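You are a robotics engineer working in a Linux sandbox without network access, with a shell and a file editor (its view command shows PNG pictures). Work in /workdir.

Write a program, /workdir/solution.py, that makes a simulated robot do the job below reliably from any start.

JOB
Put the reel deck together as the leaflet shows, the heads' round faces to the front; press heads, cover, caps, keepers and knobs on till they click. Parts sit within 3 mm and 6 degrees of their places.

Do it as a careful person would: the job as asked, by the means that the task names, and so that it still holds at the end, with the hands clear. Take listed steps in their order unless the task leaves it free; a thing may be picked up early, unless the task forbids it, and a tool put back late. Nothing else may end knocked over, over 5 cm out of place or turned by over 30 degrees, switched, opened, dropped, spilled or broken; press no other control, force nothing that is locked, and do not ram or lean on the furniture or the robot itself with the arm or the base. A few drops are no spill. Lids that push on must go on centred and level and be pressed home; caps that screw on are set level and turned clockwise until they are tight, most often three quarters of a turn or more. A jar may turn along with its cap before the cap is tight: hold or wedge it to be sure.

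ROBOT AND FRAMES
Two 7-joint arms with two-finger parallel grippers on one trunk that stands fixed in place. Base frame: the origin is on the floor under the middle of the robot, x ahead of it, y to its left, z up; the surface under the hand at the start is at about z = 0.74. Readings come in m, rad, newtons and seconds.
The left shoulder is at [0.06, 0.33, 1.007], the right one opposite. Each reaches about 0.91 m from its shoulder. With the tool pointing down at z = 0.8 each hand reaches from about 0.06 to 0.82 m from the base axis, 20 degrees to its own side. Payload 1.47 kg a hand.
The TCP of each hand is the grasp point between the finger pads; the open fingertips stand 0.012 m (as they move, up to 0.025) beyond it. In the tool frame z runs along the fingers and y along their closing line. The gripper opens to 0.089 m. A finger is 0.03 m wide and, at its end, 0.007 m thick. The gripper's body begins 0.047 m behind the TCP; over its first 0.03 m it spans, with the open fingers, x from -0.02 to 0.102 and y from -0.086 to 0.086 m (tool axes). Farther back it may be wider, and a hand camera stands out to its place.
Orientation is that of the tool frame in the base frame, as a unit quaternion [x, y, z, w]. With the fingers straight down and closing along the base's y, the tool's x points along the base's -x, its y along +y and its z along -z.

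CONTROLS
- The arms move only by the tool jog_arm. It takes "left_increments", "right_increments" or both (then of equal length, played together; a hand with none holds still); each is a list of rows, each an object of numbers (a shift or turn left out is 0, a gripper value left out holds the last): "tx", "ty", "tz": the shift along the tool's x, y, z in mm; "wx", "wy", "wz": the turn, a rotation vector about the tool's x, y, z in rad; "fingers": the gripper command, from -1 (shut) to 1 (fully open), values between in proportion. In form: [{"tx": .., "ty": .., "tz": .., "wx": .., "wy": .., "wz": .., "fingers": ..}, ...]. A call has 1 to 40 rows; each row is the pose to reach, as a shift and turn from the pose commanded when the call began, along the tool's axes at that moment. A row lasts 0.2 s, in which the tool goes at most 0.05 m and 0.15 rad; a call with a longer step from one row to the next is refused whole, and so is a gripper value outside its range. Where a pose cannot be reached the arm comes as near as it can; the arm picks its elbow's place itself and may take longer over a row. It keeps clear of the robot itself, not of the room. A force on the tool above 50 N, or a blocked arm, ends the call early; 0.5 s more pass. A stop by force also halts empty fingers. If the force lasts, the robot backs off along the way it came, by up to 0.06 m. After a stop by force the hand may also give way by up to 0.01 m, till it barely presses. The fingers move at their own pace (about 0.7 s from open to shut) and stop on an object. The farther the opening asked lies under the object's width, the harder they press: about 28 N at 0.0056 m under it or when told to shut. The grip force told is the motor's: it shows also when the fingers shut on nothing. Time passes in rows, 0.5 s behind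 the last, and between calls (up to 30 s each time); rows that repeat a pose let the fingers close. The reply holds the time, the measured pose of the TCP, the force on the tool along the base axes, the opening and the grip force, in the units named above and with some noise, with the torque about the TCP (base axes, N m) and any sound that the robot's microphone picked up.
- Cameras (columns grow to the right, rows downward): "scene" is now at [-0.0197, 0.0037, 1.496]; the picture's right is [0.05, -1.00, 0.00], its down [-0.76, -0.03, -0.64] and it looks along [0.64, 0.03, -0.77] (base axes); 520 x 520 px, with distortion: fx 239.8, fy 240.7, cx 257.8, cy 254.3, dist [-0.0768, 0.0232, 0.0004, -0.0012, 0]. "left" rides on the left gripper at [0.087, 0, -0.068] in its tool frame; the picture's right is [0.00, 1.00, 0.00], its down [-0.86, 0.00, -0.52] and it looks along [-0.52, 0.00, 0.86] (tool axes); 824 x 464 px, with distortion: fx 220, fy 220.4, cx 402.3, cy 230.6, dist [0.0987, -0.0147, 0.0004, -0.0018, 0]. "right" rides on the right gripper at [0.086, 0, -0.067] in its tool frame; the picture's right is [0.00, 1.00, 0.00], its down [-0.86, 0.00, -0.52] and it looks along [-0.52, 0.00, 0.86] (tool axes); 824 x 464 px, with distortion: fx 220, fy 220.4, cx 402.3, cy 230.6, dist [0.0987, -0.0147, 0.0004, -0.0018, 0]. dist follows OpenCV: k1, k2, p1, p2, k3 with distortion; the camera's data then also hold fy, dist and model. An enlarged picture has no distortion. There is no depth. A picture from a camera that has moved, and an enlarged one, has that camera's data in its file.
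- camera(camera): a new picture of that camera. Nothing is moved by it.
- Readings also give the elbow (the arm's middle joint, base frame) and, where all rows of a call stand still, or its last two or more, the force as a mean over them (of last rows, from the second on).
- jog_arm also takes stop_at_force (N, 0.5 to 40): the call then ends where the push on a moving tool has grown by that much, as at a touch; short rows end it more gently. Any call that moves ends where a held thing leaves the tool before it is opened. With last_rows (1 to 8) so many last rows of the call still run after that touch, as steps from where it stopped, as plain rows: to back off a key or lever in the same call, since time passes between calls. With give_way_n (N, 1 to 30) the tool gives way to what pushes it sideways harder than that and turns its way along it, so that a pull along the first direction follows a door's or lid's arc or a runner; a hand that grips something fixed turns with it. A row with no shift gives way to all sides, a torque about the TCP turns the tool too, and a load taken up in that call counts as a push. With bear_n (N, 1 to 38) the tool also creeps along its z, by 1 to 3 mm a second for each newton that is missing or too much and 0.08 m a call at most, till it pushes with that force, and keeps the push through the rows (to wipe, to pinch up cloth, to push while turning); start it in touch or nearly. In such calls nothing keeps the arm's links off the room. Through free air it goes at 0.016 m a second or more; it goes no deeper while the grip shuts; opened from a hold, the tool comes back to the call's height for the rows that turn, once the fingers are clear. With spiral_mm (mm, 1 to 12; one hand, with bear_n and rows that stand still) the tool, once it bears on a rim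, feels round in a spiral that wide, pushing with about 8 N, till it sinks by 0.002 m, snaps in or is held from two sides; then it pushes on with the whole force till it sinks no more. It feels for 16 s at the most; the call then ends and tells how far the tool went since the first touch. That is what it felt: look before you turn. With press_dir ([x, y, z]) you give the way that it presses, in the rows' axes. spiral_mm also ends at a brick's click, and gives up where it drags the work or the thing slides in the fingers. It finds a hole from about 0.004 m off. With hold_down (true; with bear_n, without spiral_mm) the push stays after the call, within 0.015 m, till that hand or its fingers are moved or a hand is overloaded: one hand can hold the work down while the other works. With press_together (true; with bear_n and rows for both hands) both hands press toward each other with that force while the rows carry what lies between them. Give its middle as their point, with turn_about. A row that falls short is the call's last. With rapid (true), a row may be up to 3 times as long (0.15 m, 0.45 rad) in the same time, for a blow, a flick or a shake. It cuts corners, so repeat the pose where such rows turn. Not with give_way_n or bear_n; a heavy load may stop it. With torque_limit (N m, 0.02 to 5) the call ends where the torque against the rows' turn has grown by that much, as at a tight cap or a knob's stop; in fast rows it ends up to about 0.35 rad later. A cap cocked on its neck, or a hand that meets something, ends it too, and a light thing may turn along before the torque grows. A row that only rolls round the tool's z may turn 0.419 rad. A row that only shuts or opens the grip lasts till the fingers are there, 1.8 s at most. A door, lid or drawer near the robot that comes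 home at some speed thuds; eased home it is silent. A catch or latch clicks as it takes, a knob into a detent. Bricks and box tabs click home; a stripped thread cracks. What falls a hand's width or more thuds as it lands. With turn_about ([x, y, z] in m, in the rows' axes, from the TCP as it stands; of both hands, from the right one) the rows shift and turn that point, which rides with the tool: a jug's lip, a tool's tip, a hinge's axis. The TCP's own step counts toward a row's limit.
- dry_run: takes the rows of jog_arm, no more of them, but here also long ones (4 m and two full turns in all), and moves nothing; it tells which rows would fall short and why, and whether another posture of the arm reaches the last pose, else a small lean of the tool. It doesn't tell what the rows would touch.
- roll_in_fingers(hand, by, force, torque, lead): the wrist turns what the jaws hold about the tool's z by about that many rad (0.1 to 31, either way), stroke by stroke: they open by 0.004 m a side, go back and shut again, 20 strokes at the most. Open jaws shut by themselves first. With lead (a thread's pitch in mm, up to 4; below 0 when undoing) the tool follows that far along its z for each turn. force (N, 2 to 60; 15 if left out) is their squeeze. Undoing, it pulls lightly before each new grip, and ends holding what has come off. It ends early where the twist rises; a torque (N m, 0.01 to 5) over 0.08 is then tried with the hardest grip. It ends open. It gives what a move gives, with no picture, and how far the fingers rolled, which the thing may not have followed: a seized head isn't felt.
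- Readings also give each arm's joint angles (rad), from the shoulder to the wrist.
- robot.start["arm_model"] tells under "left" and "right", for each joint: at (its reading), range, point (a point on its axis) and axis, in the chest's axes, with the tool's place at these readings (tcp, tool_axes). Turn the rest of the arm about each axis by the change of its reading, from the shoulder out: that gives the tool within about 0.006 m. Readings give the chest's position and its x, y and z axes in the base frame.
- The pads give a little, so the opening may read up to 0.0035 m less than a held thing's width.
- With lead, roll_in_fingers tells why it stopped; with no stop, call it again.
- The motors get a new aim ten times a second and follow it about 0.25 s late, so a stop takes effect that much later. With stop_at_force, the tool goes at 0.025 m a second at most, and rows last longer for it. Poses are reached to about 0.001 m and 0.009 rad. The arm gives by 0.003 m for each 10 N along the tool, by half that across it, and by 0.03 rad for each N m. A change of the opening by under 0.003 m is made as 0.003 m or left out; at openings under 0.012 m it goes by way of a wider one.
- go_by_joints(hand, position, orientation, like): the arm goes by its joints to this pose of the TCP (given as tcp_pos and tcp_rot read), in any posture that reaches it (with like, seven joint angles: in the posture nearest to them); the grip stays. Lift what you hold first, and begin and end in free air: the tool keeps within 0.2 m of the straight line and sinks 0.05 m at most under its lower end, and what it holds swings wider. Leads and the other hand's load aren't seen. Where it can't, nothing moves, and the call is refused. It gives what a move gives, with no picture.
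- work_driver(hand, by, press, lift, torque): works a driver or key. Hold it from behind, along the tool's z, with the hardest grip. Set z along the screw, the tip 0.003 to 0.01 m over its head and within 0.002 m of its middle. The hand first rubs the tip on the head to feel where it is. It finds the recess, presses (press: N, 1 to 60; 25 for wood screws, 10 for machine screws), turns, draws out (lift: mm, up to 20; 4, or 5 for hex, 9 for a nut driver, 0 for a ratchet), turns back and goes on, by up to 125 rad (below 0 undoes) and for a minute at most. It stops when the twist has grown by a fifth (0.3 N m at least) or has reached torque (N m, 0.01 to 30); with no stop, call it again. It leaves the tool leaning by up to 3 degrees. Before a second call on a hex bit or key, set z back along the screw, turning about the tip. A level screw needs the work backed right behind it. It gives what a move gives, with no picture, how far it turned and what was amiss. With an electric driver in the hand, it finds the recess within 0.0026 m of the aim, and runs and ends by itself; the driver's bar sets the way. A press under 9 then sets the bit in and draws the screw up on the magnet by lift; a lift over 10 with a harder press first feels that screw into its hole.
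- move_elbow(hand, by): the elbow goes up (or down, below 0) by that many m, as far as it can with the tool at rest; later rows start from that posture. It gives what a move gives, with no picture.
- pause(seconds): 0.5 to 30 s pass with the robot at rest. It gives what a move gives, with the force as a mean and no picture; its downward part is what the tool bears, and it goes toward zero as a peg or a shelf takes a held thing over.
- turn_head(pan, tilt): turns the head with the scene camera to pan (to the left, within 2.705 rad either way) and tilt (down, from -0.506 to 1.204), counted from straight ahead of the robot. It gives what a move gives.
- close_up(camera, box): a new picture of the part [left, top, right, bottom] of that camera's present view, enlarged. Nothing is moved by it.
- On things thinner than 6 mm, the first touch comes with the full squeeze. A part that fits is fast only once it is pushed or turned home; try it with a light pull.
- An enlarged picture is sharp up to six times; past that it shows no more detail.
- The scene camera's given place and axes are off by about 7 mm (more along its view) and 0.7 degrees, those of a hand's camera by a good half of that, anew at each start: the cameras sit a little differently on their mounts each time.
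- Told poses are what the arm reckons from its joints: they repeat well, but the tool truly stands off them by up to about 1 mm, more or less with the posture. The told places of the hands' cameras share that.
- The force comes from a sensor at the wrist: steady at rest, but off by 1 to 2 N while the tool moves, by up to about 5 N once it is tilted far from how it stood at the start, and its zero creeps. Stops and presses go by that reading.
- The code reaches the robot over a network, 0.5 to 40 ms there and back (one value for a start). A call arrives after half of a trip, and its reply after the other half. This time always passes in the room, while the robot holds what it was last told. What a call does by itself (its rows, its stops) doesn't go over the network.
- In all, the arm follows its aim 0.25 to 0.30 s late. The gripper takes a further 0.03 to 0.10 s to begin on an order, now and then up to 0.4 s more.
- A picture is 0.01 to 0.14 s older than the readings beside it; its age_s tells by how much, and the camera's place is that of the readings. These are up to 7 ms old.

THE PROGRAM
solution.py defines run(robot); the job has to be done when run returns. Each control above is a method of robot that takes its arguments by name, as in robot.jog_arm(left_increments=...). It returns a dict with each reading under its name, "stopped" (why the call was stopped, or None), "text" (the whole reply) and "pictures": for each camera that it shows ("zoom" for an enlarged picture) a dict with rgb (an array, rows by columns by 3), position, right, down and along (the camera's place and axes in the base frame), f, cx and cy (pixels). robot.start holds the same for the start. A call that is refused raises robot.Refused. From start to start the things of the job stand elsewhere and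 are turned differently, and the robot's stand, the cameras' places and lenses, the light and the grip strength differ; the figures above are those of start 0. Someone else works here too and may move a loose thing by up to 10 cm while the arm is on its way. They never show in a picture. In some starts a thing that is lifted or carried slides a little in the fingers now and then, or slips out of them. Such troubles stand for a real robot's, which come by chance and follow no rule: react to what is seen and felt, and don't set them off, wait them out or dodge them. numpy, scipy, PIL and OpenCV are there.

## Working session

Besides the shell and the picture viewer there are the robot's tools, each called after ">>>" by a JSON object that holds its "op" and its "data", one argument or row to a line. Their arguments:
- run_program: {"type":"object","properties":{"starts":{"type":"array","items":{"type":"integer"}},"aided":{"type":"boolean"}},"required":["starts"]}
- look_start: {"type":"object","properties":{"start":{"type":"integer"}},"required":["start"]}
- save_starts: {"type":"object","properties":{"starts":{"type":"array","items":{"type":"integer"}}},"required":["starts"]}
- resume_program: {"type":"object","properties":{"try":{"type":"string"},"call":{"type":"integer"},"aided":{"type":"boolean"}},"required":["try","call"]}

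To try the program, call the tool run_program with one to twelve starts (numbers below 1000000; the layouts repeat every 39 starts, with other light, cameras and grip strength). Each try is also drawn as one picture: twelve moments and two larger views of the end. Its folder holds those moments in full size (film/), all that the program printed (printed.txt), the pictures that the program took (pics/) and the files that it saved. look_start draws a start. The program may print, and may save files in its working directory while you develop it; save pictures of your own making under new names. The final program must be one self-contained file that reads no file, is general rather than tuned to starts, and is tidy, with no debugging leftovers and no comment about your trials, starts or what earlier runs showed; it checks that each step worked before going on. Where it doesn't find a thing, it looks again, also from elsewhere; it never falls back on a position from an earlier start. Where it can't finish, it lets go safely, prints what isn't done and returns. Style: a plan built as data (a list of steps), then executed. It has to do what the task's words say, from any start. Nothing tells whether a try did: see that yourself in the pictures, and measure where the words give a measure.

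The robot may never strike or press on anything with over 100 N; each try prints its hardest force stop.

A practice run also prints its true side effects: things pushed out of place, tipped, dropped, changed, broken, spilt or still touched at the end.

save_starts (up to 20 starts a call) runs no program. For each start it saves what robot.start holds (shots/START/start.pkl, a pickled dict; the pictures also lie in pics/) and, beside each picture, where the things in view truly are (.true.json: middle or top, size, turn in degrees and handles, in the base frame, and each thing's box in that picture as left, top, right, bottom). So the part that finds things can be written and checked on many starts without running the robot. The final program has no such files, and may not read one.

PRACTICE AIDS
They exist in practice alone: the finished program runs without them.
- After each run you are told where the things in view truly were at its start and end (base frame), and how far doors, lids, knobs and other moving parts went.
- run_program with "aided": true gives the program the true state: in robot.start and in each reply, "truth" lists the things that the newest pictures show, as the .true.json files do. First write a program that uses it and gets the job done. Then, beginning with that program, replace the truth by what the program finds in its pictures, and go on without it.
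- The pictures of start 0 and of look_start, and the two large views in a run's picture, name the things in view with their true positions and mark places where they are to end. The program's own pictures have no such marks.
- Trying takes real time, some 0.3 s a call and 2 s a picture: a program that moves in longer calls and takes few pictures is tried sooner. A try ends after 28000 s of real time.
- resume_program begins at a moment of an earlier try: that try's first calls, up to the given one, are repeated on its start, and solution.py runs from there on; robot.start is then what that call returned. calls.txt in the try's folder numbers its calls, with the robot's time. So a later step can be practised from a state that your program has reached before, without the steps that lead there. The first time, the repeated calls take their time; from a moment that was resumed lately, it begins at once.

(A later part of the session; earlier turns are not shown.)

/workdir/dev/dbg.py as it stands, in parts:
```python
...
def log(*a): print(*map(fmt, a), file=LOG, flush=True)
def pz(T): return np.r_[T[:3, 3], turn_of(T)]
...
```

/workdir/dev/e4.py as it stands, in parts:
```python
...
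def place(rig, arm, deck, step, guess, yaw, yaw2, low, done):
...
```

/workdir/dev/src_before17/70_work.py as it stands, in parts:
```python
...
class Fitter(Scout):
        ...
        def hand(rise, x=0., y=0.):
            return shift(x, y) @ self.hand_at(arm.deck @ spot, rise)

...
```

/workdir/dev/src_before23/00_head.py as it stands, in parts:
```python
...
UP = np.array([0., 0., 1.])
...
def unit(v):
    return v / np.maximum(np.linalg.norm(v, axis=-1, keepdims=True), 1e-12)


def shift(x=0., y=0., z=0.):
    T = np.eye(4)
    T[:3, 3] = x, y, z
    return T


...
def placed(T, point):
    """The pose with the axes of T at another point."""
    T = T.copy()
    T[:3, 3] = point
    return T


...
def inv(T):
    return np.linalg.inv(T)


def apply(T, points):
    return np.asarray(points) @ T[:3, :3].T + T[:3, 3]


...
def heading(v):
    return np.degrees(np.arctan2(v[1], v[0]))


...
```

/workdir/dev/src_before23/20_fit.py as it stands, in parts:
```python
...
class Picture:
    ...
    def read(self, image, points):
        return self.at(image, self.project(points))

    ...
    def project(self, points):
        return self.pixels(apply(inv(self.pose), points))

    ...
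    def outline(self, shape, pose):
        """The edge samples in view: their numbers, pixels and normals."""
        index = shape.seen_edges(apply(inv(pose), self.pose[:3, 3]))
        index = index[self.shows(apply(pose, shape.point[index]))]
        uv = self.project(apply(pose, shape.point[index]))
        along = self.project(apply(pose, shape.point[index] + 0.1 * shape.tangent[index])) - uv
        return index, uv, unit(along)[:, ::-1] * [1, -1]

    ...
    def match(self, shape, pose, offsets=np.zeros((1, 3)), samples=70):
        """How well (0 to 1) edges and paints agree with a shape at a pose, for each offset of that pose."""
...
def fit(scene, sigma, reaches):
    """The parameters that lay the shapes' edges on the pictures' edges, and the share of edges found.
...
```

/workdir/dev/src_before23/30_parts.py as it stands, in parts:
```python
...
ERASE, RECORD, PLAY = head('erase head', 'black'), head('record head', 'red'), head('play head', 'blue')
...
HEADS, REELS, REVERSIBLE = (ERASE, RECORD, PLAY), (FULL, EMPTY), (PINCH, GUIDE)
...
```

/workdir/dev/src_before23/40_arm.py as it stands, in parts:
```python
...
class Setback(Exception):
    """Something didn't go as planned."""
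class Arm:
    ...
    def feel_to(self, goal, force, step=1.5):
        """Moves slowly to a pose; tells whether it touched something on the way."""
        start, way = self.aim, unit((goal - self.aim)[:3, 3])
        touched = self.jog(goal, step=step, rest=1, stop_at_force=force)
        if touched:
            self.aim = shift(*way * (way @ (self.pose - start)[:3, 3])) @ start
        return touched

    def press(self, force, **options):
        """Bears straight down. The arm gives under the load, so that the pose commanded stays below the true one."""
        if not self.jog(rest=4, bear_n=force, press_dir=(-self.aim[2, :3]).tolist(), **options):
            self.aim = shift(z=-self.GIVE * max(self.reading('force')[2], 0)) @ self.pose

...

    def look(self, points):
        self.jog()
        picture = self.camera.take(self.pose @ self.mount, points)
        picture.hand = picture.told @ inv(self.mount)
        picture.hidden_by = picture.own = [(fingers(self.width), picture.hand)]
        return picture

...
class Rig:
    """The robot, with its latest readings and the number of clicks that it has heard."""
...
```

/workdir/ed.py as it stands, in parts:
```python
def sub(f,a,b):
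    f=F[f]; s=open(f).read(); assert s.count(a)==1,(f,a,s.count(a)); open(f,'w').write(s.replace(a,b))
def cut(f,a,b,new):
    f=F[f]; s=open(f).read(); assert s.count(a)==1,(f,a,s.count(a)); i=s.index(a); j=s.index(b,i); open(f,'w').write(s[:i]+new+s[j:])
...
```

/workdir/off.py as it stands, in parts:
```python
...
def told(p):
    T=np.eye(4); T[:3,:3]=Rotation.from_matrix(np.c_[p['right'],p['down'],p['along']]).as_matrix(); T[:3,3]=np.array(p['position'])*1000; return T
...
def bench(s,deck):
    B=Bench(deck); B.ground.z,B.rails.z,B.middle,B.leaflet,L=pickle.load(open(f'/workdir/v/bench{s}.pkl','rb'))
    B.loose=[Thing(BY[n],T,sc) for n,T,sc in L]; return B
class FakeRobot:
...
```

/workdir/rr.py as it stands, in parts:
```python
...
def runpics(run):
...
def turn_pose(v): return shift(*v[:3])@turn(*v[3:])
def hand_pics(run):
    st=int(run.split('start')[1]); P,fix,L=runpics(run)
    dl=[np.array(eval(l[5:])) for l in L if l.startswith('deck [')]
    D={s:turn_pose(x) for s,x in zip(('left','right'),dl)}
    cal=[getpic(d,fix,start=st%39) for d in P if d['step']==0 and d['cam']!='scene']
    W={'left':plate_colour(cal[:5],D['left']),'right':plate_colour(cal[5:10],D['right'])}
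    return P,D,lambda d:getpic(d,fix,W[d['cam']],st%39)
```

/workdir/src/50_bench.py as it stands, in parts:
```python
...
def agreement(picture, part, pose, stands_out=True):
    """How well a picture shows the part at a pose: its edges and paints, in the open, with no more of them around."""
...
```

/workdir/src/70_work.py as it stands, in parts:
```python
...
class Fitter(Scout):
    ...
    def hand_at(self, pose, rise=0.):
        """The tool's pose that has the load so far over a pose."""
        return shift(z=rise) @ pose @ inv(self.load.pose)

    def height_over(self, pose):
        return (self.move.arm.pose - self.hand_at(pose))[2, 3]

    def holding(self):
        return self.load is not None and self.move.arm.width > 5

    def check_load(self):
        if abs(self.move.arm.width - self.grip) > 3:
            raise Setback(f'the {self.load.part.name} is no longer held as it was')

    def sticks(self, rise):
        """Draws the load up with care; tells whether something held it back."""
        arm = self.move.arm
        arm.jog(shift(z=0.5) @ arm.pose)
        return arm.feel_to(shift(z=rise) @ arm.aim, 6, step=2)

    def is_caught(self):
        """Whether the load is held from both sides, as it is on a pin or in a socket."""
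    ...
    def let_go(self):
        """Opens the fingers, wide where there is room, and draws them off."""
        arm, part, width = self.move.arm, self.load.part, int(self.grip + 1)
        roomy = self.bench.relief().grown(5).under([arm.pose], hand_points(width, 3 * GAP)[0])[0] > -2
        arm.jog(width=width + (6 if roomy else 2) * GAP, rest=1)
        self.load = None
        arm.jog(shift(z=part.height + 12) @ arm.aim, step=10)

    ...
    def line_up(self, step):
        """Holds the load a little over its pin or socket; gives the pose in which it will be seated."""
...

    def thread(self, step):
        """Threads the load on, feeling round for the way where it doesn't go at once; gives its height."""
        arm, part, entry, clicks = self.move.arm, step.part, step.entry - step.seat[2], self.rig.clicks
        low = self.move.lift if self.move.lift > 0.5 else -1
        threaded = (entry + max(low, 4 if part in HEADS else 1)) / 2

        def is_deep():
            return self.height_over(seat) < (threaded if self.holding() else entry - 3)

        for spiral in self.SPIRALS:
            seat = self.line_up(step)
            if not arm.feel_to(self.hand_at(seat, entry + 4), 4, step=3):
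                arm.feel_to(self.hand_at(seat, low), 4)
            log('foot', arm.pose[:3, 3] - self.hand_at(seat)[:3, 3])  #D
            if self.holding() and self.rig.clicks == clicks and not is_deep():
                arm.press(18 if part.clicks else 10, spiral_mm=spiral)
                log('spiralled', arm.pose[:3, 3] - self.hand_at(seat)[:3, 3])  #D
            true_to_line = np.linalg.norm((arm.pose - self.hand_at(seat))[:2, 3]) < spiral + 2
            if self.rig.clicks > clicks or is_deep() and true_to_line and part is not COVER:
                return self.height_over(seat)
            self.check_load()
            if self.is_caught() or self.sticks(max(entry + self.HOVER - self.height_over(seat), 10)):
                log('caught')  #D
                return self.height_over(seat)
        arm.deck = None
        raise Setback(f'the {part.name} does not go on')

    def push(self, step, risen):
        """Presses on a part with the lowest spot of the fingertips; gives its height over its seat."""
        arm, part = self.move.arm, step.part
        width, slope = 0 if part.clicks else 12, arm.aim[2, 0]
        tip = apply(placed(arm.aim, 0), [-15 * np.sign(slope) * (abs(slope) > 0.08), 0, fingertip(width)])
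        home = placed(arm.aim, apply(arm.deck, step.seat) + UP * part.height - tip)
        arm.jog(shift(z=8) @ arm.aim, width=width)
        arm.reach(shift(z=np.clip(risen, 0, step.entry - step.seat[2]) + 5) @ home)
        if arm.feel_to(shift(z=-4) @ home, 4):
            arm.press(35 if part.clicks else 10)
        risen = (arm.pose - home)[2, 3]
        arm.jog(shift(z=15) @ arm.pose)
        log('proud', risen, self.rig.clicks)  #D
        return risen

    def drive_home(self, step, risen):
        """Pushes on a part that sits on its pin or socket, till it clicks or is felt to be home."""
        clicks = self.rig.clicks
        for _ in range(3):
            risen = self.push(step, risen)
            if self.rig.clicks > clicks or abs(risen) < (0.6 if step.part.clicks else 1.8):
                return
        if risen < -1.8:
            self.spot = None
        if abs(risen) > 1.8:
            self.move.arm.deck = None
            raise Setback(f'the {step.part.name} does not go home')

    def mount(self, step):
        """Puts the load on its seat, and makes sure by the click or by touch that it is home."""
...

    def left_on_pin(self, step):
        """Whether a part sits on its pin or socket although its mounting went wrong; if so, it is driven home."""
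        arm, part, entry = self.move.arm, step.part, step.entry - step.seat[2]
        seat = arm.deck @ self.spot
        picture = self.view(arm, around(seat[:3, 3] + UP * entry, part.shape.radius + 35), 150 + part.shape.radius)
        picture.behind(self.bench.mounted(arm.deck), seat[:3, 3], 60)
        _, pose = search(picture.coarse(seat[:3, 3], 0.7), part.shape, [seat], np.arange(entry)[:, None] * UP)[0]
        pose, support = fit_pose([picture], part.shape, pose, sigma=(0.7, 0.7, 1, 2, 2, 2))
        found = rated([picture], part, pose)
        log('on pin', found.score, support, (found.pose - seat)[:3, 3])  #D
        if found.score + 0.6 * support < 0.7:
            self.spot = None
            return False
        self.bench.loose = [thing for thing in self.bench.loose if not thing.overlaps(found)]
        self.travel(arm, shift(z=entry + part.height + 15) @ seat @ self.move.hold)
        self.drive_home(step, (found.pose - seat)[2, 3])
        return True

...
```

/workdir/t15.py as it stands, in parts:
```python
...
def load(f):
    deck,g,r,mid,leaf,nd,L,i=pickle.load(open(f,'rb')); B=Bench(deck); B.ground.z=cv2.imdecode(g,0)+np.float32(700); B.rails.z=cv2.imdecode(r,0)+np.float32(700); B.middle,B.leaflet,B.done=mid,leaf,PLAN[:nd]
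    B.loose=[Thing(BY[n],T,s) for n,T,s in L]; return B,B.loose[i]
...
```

View /workdir/v/b.png

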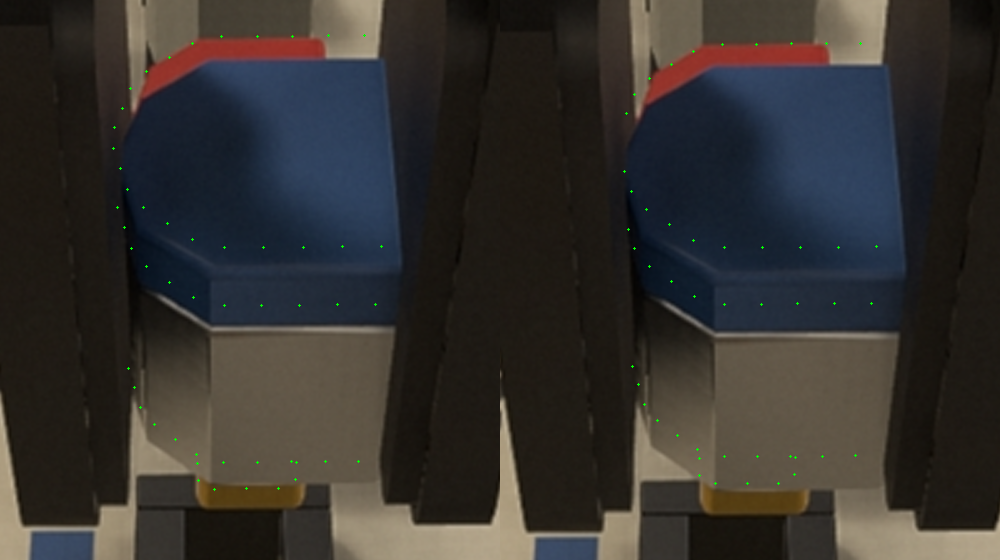

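```bash
cd /workdir; cat > t45.py <<'EOF'
exec(open('rr.py').read())
P,D,get=hand_pics('026_start42')
ds=[d for d in P if d['step'] in (1,2,3) and d['next'].startswith('load')]
ims=[]
for d in ds:
    p=get(d); print(d['next'],d['after'][1]); part=HEADS[d['step']-1]
    base=turn_pose(np.array(eval(d['after'][1].split('held ')[1].split(']')[0]+']')))
    pose=p.hand@base
    ray=unit(pose[:3,3]+UP*18-p.pose[:3,3]); ways=np.linalg.svd(ray[None])[2][1:]
    offs=np.array(list(product(np.arange(-4,4,.4),repeat=2)))@ways
    pose=shift(*offs[p.match(part.shape,pose,offs).argmax()])@pose
    for t in np.arange(-8,6.1,2):
        q0=shift(*ray*t)@pose
        x,s=fit(lambda x:[(p,p.pose,part.shape,shift(*x@ways)@q0)],(2,2),(1.5,1,.6,.4,.4))
        q=shift(*x@ways)@q0
        print(t,(inv(p.hand)@q)[:3,3].round(2),'sup %.2f agr %.2f'%(s,agreement(p,part,q)))
        if d is ds[-1] and t in (-4,0):
            im=cv2.resize(p.rgb[:,:,::-1],None,fx=2.5,fy=2.5,interpolation=cv2.INTER_CUBIC)
            for u in p.outline(PLAY.shape,q)[1]: cv2.circle(im,tuple(np.int32((u+.5)*2.5)),2,(0,255,0),-1)
            c=np.int32(p.project(apply(q,UP*16))*2.5); ims.append(im[c[1]-280:c[1]+280,c[0]-250:c[0]+250][::-1,::-1])
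cv2.imwrite('v/b.png',np.hstack(ims))
EOF
python t45.py
```

```text
load 0.94[-0.5, -0.7, 0.0]0 0.83[-0.0, -1.0, 0.4]0 0.78[-0.1, 0.2, -0.4]5  held [0.18, -0.0, 35.45, -126.95, -127.44, 0.18] TRUE[-1.8, -0.4, -1.6] t1
-8.0 [ 5.29  1.83 29.31] sup 0.32 agr 0.54
-6.0 [ 3.89  1.9  30.75] sup 0.40 agr 0.57
-4.0 [ 2.49  1.95 32.19] sup 0.44 agr 0.60
-2.0 [ 1.07  1.77 33.59] sup 0.48 agr 0.60
0.0 [-0.34  1.61 34.99] sup 0.51 agr 0.63
2.0 [-1.71  1.48 36.45] sup 0.51 agr 0.64
4.0 [-3.07  1.29 37.91] sup 0.52 agr 0.67
6.0 [-4.56  1.07 39.24] sup 0.52 agr 0.66
load 1.02[0.1, 1.7, 0.0]0 0.80[0.3, 5.0, -2.5]0 0.74[-0.2, 1.0, 1.3]0  held [-0.34, -0.0, 35.34, 127.18, -127.21, -0.18] 
-8.0 [ 5.38 -0.97 29.72] sup 0.35 agr 0.41
-6.0 [ 4.13 -1.24 31.3 ] sup 0.41 agr 0.41
-4.0 [ 2.61 -1.08 32.61] sup 0.45 agr 0.47
-2.0 [ 1.05 -0.94 33.87] sup 0.46 agr 0.55
0.0 [-0.66 -0.98 34.97] sup 0.49 agr 0.55
2.0 [-2.17 -0.84 36.3 ] sup 0.54 agr 0.55
4.0 [-3.61 -0.68 37.69] sup 0.54 agr 0.54
6.0 [-5.02 -0.54 39.11] sup 0.49 agr 0.55
load 0.51[-0.2, 0.3, 0.0]0 0.86[0.3, 6.0, -3.0]0 0.84[0.2, 2.0, 0.9]0 SLID held [-0.16, -0.0, 35.41, -126.92, 127.32, -0.18] 
-8.0 [ 4.88 -0.59 29.09] sup 0.32 agr 0.52
-6.0 [ 3.47 -0.92 30.5 ] sup 0.37 agr 0.56
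-4.0 [ 2.05 -1.15 31.91] sup 0.43 agr 0.58
-2.0 [ 0.63 -1.04 33.32] sup 0.50 agr 0.59
0.0 [-0.77 -1.05 34.74] sup 0.54 agr 0.62
2.0 [-2.17 -0.96 36.18] sup 0.53 agr 0.64
4.0 [-3.61 -0.84 37.57] sup 0.56 agr 0.66
6.0 [-5.04 -0.76 38.97] sup 0.51 agr 0.68
load 1.06[0.1, 0.0, 0.0]0 0.91[0.1, -0.0, 0.1]0 0.81[0.2, -0.1, -1.6]5  held [-6.27, -0.06, 38.38, -126.65, 127.05, -0.77] 
-8.0 [ 0.37 -0.35 33.77] sup 0.50 agr 0.60
-6.0 [-0.85 -0.5  35.39] sup 0.49 agr 0.62
-4.0 [-2.21 -0.85 36.86] sup 0.58 agr 0.64
-2.0 [-3.89 -0.9  37.99] sup 0.53 agr 0.64
0.0 [-5.34 -0.76 39.38] sup 0.50 agr 0.62
2.0 [-6.75 -0.66 40.8 ] sup 0.41 agr 0.58
4.0 [-8.16 -0.58 42.22] sup 0.38 agr 0.56
6.0 [-9.57 -0.53 43.64] sup 0.42 agr 0.55
```

View /workdir/v/b.png

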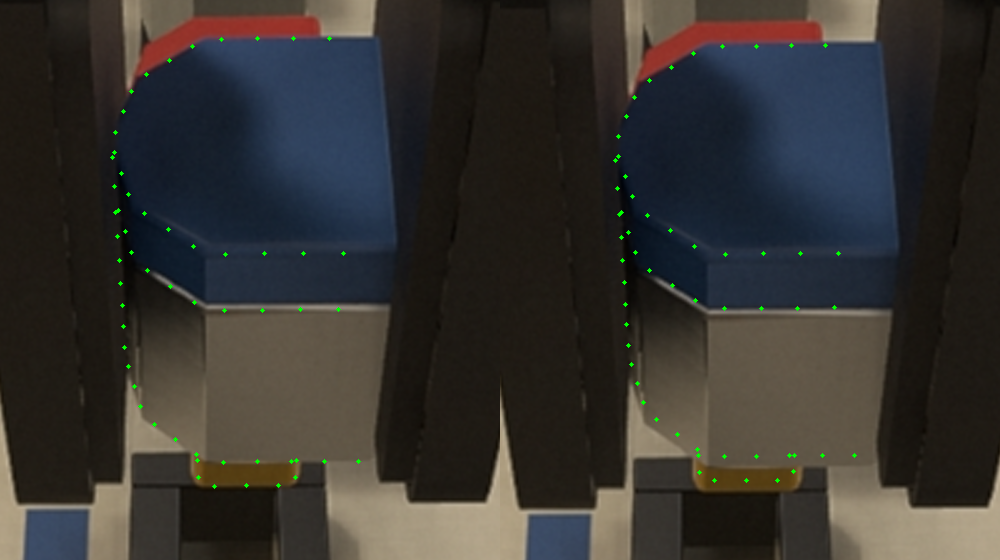

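>>> {"op": "save_starts", "data": {
  "starts": [42,48,56,61]
}}

```text
shots/42: start.pkl, pics/000_scene.true.json, pics/000_right.true.json, pics/000_left.true.json
shots/48: start.pkl, pics/000_scene.true.json, pics/000_right.true.json, pics/000_left.true.json
shots/56: start.pkl, pics/000_scene.true.json, pics/000_right.true.json, pics/000_left.true.json
shots/61: start.pkl, pics/000_scene.true.json, pics/000_right.true.json, pics/000_left.true.json
```

```bash
cd /workdir; grep -n "class FakeRobot" -A10 off.py | cut -c1-220; cat > t46.py <<'EOF'
exec(open('rr.py').read())
for st in (42,48,56,61):
    rig=Rig(FakeRobot(st)); P,fix,L=runpics('026_start%d'%st)
    for arm in rig.arms:
        ds=[d for d in P if d['cam']==arm.side]
        off=[]
        for d in ds:
            T=told(json.load(open(d['file'][:-3]+'json')))@inv(arm.mount)
            off.append(apply(inv(T),d['pos']))
        off=np.array(off); print(st,arm.side,'mount',arm.mount[:3,3],'off',np.median(off,0),off.std(0),'fix',pz(fix[arm.side]) if 'pz' in dir() else fix[arm.side][:3,3])
EOF
python t46.py; grep -h "^cal\|^deck" runs/026_start42/log.txt
```

```text
82:class FakeRobot:
83-    def __init__(self,s): self.start=pickle.load(open(f'/workdir/shots/{s}/start.pkl','rb'))
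42 left mount [ 86.1  -0.1 -67. ] off [-0.51 -0.11 -0.47] [0.35 0.42 0.18] fix [ 1.35  2.75 -6.81]
42 right mount [ 85.6  -0.4 -67.9] off [-1.61 -0.48 -0.14] [0.68 0.89 0.25] fix [ 3.12 -0.36  3.58]
48 left mount [ 87.17  -0.23 -66.77] off [ 1.01 -0.16  0.07] [0.42 0.41 0.21] fix [ 0.27 -0.02  2.81]
48 right mount [ 88.    -0.78 -67.6 ] off [ 1.24 -0.98  0.  ] [0.65 0.78 0.26] fix [-2.06  5.8   0.98]
56 left mount [ 86.9   0.3 -66.9] off [0.54 0.36 0.11] [0.39 0.32 0.16] fix [ 0.24  2.05 -4.98]
56 right mount [ 87.3    0.63 -67.8 ] off [0.3  1.13 0.06] [0.54 0.55 0.2 ] fix [-2.11  3.44  8.11]
61 left mount [ 86.3  -0.4 -67. ] off [-0.38 -0.31 -0.17] [0.31 0.33 0.16] fix [2.05 1.83 0.52]
61 right mount [ 86.06  -0.31 -67.97] off [-0.1  -0.73 -0.07] [0.61 0.45 0.21] fix [ 1.13  2.98 -6.81]
cal left [1.35, 2.75, -6.81, 0.25, -0.11, -0.04, -7.25, -0.25, -0.0, -0.0, 0.0, -0.46] [0.59, 0.55, 0.62, 0.55, 0.63] 0.16
deck [701.07, -114.04, 795.0, -0.0, 0.0, -2.65]
cal right [3.12, -0.36, 3.58, 0.08, -0.02, 0.17, 1.11, -0.74, 0.0, -0.0, 0.0, 0.16] [0.57, 0.5, 0.58, 0.54, 0.54] 0.14
deck [702.18, -114.78, 795.0, -0.0, 0.0, -2.48]
cal scene [0.55, 3.99, -4.0, -0.02, 0.01, 0.3, 0.0, 0.0, 0.0, -0.0, 0.0, -0.0] [0.32] 0.21
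```

```bash
cd /workdir; cat > t46.py <<'EOF'
exec(open('rr.py').read())
for st,side in ((42,'right'),(48,'right')):
    rig=Rig(FakeRobot(st)); P,fix,L=runpics('026_start%d'%st)
    arm=[a for a in rig.arms if a.side==side][0]
    ds=[d for d in P if d['cam']==arm.side]
    A=[];b=[]
    for d in ds:
        T=told(json.load(open(d['file'][:-3]+'json')))@inv(arm.mount)
        if st==42: print(d['step'],d['next'][:7],d['pos'],'yaw %4d tilt %3d'%(heading(T[:,0]),np.degrees(np.arcsin(T[2,0]))),'tool',apply(inv(T),d['pos']),'world',d['pos']-T[:3,3])
        A.append(np.c_[T[:3,:3],np.eye(3)]); b.append(d['pos']-T[:3,3])
    A=np.concatenate(A);b=np.concatenate(b); x=np.linalg.lstsq(A,b,rcond=None)[0]; print(x,(A@x-b).reshape(-1,3).std(0))
print({k:v for k,v in json.load(open(ds[3]['file'][:-3]+'json')).items()})
EOF
python t46.py
```

```text
0    #33  [ 684.9 -118.1  960.4] yaw -104 tilt   0 tool [-1.37  0.41  0.11] world [-0.04  1.43 -0.11]
0    #36  [613.  -41.2 924.9] yaw  -45 tilt  39 tool [-2.06 -0.15 -0.98] world [-1.45  1.67 -0.57]
0    #39  [ 636.3 -127.1  951.7] yaw   15 tilt  20 tool [-1.9  -1.22 -0.41] world [-2.17  0.69 -0.27]
0    #42  [ 686.4 -137.1  958.3] yaw   90 tilt  10 tool [-0.31 -1.56  0.16] world [-1.56 -0.28 -0.22]
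0 cal rig [ 681.5 -111.5  959.8] yaw  165 tilt   0 tool [0.1  0.03 0.04] world [-0.09  0.05 -0.04]
1 guesses [ 580.1 -503.4  860.6] yaw    0 tilt  20 tool [-1.89 -0.92 -0.44] world [-1.92  0.92 -0.23]
1 study 0 [ 634.7 -510.6  861.5] yaw  104 tilt -10 tool [-0.09 -1.35 -0.09] world [-1.29 -0.41  0.11]
1 hover 0 [ 633.2 -491.7  814.3] yaw  102 tilt -29 tool [-0.58 -1.21 -0.65] world [-1.14 -0.44  0.85]
1 guesses [478.4 -96.2 852.8] yaw    0 tilt  19 tool [-1.95 -1.13 -0.22] world [-1.91  1.13 -0.46]
1 hover 0 [ 532.2 -100.2  811.2] yaw  -90 tilt   0 tool [-1.41  0.47 -0.01] world [-0.47  1.41  0.01]
1 load 0. [646.7 -76.4 858.1] yaw   87 tilt   0 tool [-0.46 -1.5  -0.03] world [-1.51 -0.39  0.03]
2 guesses [ 626.3 -385.4  863.8] yaw   90 tilt  19 tool [-0.66 -1.57  0.04] world [-1.57 -0.61 -0.26]
2 hover 0 [ 627.5 -330.7  821.9] yaw  -87 tilt   0 tool [-1.84  0.65 -0.11] world [-0.73  1.81  0.11]
2 load 1. [ 645.  -112.3  858.3] yaw  -92 tilt   0 tool [-1.51  0.44 -0.06] world [-0.38  1.52  0.06]
3 guesses [ 631.2 -336.8  863.3] yaw  -90 tilt  19 tool [-1.38  0.71 -0.29] world [-0.71  1.39 -0.2 ]
3 hover 0 [ 628.3 -391.1  821.7] yaw  -88 tilt   0 tool [-1.8   0.67 -0.14] world [-0.72  1.78  0.12]
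3 load 0. [ 643.3 -148.9  858.2] yaw  -92 tilt   0 tool [-1.28  0.52 -0.25] world [-0.46  1.3   0.24]
3 load 1. [ 643.2 -153.4  861.1] yaw  -92 tilt   0 tool [-1.67  0.6  -0.3 ] world [-0.52  1.7   0.27]
4 guesses [ 535.2 -326.6  887.7] yaw  -89 tilt  19 tool [-1.65  0.44 -0.13] world [-0.45  1.59 -0.44]
4 study 0 [ 534.5 -391.5  888.9] yaw  -89 tilt  -9 tool [-1.35  0.51 -0.06] world [-0.51  1.32  0.29]
4 hover 0 [ 532.7 -377.9  813.5] yaw  -68 tilt   0 tool [-1.86  0.38 -0.17] world [-1.02  1.6   0.17]
4 load 1. [ 644.6 -112.1  879.6] yaw  -92 tilt   0 tool [-1.88  0.64 -0.29] world [-0.57  1.9   0.29]
5 hover 0 [541.2 163.1 805.9] yaw   63 tilt   0 tool [-0.99 -1.55 -0.1 ] world [-1.83 -0.2   0.09]
5 load 1. [ 609.2 -202.8  876.2] yaw   27 tilt   0 tool [-1.26 -1.68 -0.17] world [-1.9   0.91  0.17]
12 guesses [ 728.8 -327.5  855.8] yaw    0 tilt  20 tool [-2.11 -1.22 -0.7 ] world [-2.22  1.23 -0.07]
12 hover 0 [ 789.1 -329.5  803.4] yaw   17 tilt  10 tool [-1.61 -1.36 -0.34] world [-1.97  0.82  0.06]
12 load 1. [ 749.1 -190.1  890.3] yaw   12 tilt  10 tool [-1.9  -1.41 -0.27] world [-2.17  0.97 -0.07]
14 guesses [ 698.2 -464.5  880.3] yaw    0 tilt  20 tool [-1.99 -0.83 -0.54] world [-2.06  0.83 -0.18]
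14 hover 0 [ 744.1 -465.1  814.6] yaw  -20 tilt   0 tool [-2.07 -0.43 -0.11] world [-1.79  1.13  0.11]
14 load 1. [ 734.6 -195.5  901.8] yaw   27 tilt   0 tool [-1.77 -1.44 -0.06] world [-2.24  0.47  0.06]
16 guesses [ 603.4 -435.5  858.9] yaw    0 tilt  19 tool [-2.15 -1.03 -0.67] world [-2.24  1.04 -0.11]
16 hover 0 [ 663.8 -434.7  810.8] yaw -153 tilt   0 tool [-0.3   0.71 -0.01] world [-0.05  0.77  0.02]
16 load 1. [ 734.  -193.2  891.6] yaw   12 tilt   0 tool [-1.9  -1.1  -0.37] world [-2.1   0.67  0.36]
18 hover 0 [529.8 -98.6 801.8] yaw  168 tilt   0 tool [ 0.05 -0.48  0.03] world [-0.15 -0.46 -0.03]
18 load 1. [ 608.5 -239.8  855.3] yaw -137 tilt   0 tool [-0.45  0.43  0.08] world [ 0.04  0.62 -0.08]
[-1.   -0.48 -0.24 -1.02  0.56 -0.13] [0.12 0.18 0.13]
[ 0.7  -0.56 -0.16  0.95  0.51 -0.12] [0.12 0.17 0.15]
{'position': [0.58, 0.0513, 1.04], 'right': [1.0, 0.0017, -0.0026], 'down': [0.0025, -0.9326, 0.3611], 'along': [-0.0017, -0.3611, -0.9325], 'f': 364.0, 'cx': 407.1, 'cy': 346.3, 'age_s': 0.039}
```

```bash
cd /workdir; cp -r src dev/src_before29; cat ed.py; cat > e28.py <<'EOF'
exec(open('ed.py').read())
sub(40,'''        picture.hand = picture.told @ inv(self.mount)
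        picture.hidden_by''','''        picture.hand = placed(picture.told @ inv(self.mount), self.pose[:3, 3])
        picture.told = picture.hand @ self.mount
        picture.pose = picture.told @ self.camera.fix
        picture.hidden_by''')
sub(40,'''    def look(self, points):
''','''    def look(self, points):
        """A picture of the points, with the camera placed by the tool's readings, in which all moves are made."""
''')
cut(70,'    def thread(self, step):','    def push(self, step, risen):','''    def thread(self, step):
        """Threads the load on, feeling round for the way where it doesn't go at once; gives its height."""
        arm, part, entry, clicks = self.move.arm, step.part, step.entry - step.seat[2], self.rig.clicks
        low = self.move.lift if self.move.lift > 0.5 else -1
        threaded = (entry + max(low, 4 if part in HEADS else 1)) / 2

        def is_deep():
            return self.height_over(seat) < (threaded if self.holding() else entry - 3)

        def is_loose():
            return self.holding() and self.rig.clicks == clicks

        for again, spiral in enumerate(self.SPIRALS):
            seat = self.line_up(step)
            if not arm.feel_to(self.hand_at(seat, entry + 4), 4, step=3):
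                arm.feel_to(self.hand_at(seat, low), 4)
            log('foot', arm.pose[:3, 3] - self.hand_at(seat)[:3, 3])  #D
            if is_loose() and (again and part.clicks or not is_deep()):
                arm.press(18 if part.clicks else 10, spiral_mm=spiral)
                log('spiralled', arm.pose[:3, 3] - self.hand_at(seat)[:3, 3])  #D
            seems_on = is_deep() and np.linalg.norm((arm.pose - self.hand_at(seat))[:2, 3]) < spiral + 2
            if seems_on and part.clicks and is_loose():
                arm.press(20, give_way_n=4)
                log('pressed', self.height_over(seat), self.rig.clicks - clicks)  #D
            if self.rig.clicks > clicks or seems_on and not (part.clicks and self.holding()):
                return self.height_over(seat)
            self.check_load()
            if self.is_caught() or self.sticks(max(entry + self.HOVER - self.height_over(seat), 10)):
                log('caught')  #D
                return self.height_over(seat)
        arm.deck = None
        raise Setback(f'the {part.name} does not go on')

''')
cut(70,'    def drive_home(self, step, risen):','    def left_on_pin(self, step):','''    def drive_home(self, step, risen, seen_on=False):
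        """Pushes on a part till it clicks; the feel of its height will do if it has no click or was seen in place."""
        clicks, by_feel = self.rig.clicks, seen_on or not step.part.clicks
        for _ in range(3):
            risen = self.push(step, risen)
            if self.rig.clicks > clicks or not step.part.clicks and abs(risen) < 1.8:
                return
            if risen < -1.8:
                break
        if risen < -1.8:
            self.spot = None
        if abs(risen) > 1.8 or not by_feel:
            self.move.arm.deck = None
            raise Setback(f'the {step.part.name} does not go home')

    def mount(self, step):
        """Puts the load on its seat, and makes sure by the click or by touch that it is home."""
        clicks, self.spot = self.rig.clicks, inv(self.bench.deck) @ self.move.end
        risen = self.thread(step)
        self.let_go()
        if not (self.rig.clicks > clicks if step.part.clicks else abs(risen) < 1.8):
            self.drive_home(step, risen)

''')
sub(70,"self.drive_home(step, (found.pose - seat)[2, 3])","self.drive_home(step, (found.pose - seat)[2, 3], seen_on=True)")
EOF
python e28.py; python dig.py runs/01[7-9]* runs/02* | grep -o "pr-[0-9.]* [^ ]* [^ ]*\|pin[01].[0-9]* [^ ]* [^ ]*" | sort | uniq -c | sort -k2 | tail -60 | awk '{printf "%s %s %s %s; ",$2,$3,$4,($1>1?"x"$1:"")}'; grep -h "^on pin" runs/01[7-9]*/log.txt runs/02*/log.txt
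```

```text
def sub(f,a,b):
    f=F[f]; s=open(f).read(); assert s.count(a)==1,(f,a,s.count(a)); open(f,'w').write(s.replace(a,b))
def cut(f,a,b,new):
    f=F[f]; s=open(f).read(); assert s.count(a)==1,(f,a,s.count(a)); i=s.index(a); j=s.index(b,i); open(f,'w').write(s[:i]+new+s[j:])
import glob
F={int(p.split('/')[-1][:2]):p for p in glob.glob('/workdir/src/[0-9]*.py')}
pin0.00 Pl[t0>t0] L.58/.57 ; pin0.00 Pr[t-2>t0]stop Pr[t56>t-29]stop ; pin0.00 Pr[t-9>t-10]stop Pr[t59>t-29]stop ; pin0.00 Pr[t0>t0] L.55/.66 ; pin0.00 Pr[t0>t0] L.56/.58 ; pin0.00 Pr[t4>t-10] L.83/.64 ; pin0.00 S Pl[t19>t20] ; pin0.00 S Pr[t10>t9] ; pin0.00 ref C0.46 ; pin0.02 C0.50 C0.64 ; pin0.02 C0.54 !!there ; pin0.02 C0.65 Pl[t-29>t59]stop ; pin0.02 Pr[t49>t-39]stop Pr[t0>t0] ; pin0.03 S Pr[t-7>t0] ; pin0.03 S Pr[t29>t30] ; pin0.03 SHOVE !!there ; pin0.04 S Pr[t-19>t-20] ; pin0.08 S Pl[t19>t19] ; pin0.11 !!there is ; pin0.20 Pl[t0>t0] Pl[t5>t0]stop ; pin0.21 Pl[t0>t0] L.72/.53 ; pin0.21 Pr[t0>t0] L.77/.52 ; pin0.22 Pl[t20>t20] L.67/.60 ; pin0.24 Pl[t0>t0] !!the ; pin0.24 Pl[t0>t0] L.54/.55 ; pin0.24 Pl[t0>t0] L.62/.57 ; pin0.25 Pl[t0>t0] L.54/.66 ; pin0.25 Pr[t-9>t-9] L.78/.39 ; pin0.26 C0.53 C0.57 ; pin0.27 !!the guide ; pin0.27 Pl[t0>t0] L.62/.54 ; pin0.28 Pl[t0>t0] L.54/.61 ; pin0.28 Pl[t0>t0] L.71/.39 ; pin0.28 Pl[t0>t0] L.81/.48 ; pin0.29 Pl[t0>t0] L.73/.56 ; pin0.45 !!the erase ; pin0.51 Pl[t0>t0] !!the ; pin0.86 pr2.24 pr1.95 ; pin0.86 pr2.26 pr2.06 ; pr-4.10 pr-5.01 pr-3.31 ; on pin 0.03 [-0.22, -0.0, 8.03]
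on pin 0.04 [0.03, 0.01, 0.01]
on pin 0.86 [-0.02, 0.01, 5.77]
on pin 0.86 [0.21, -0.2, 5.71]
on pin 0.03 [-0.04, 0.0, 8.02]
on pin 0.08 [-0.0, -0.01, 7.0]
on pin 0.00 [-0.22, 0.18, 48.0]
on pin 0.00 [0.03, 0.0, 10.0]
on pin 0.25 [-0.18, 0.02, 34.99]
on pin 0.11 [0.0, -0.0, 5.0]
on pin 0.02 0.44 [-0.0, 0.23, -0.02]
on pin 0.02 0.23 [0.03, 0.15, 0.01]
on pin 0.28 0.04 [0.04, -0.01, -0.0]
on pin 0.25 0.05 [0.13, -0.08, -0.0]
on pin 0.24 0.01 [0.01, -0.02, 8.0]
on pin 0.20 0.01 [-0.01, 0.0, 7.0]
on pin 0.29 0.06 [-0.23, 0.19, 35.1]
on pin 0.21 0.02 [0.0, 0.18, 35.07]
on pin 0.00 0.01 [-0.01, 0.02, 11.0]
on pin 0.00 0.45 [-0.1, 0.21, -0.03]
on pin 0.24 0.05 [0.07, 0.12, -0.01]
on pin 0.24 0.02 [0.0, 0.07, 7.99]
on pin 0.00 0.03 [-0.21, -0.13, 48.04]
on pin 0.28 0.07 [-0.22, 0.0, 35.16]
on pin 0.00 0.02 [-0.02, 0.0, 2.0]
on pin 0.00 0.02 [-0.01, -0.01, 2.0]
on pin 0.02 0.19 [0.02, 0.06, -0.01]
on pin 0.22 0.09 [-0.27, -0.04, 0.01]
on pin 0.26 0.12 [0.24, -0.21, 0.0]
on pin 0.00 0.46 [-0.18, 0.19, -0.03]
on pin 0.02 0.44 [-0.18, 0.21, 4.97]
on pin 0.03 0.13 [0.05, -0.0, 9.0]
on pin 0.21 0.08 [-0.06, 0.08, 0.01]
on pin 0.27 0.04 [0.1, 0.01, 3.01]
on pin 0.27 0.12 [-0.09, 0.13, 0.01]
on pin 0.51 0.23 [0.12, 0.02, -0.08]
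on pin 0.45 0.19 [-0.0, 0.02, 3.99]
on pin 0.00 0.19 [-0.04, 0.07, -0.02]
on pin 0.28 0.01 [-0.0, 0.0, 8.0]Traceback (most recent call last):
  File "/workdir/dig.py", line 28, in <module>
    print('##',d); print('\n'.join(dig(d+'/log.txt')))
                                   ~~~^^^^^^^^^^^^^^
  File "/workdir/dig.py", line 4, in dig
    for l in open(f):
             ~~~~^^^
FileNotFoundError: [Errno 2] No such file or directory: 'runs/027_start42/log.txt'
```

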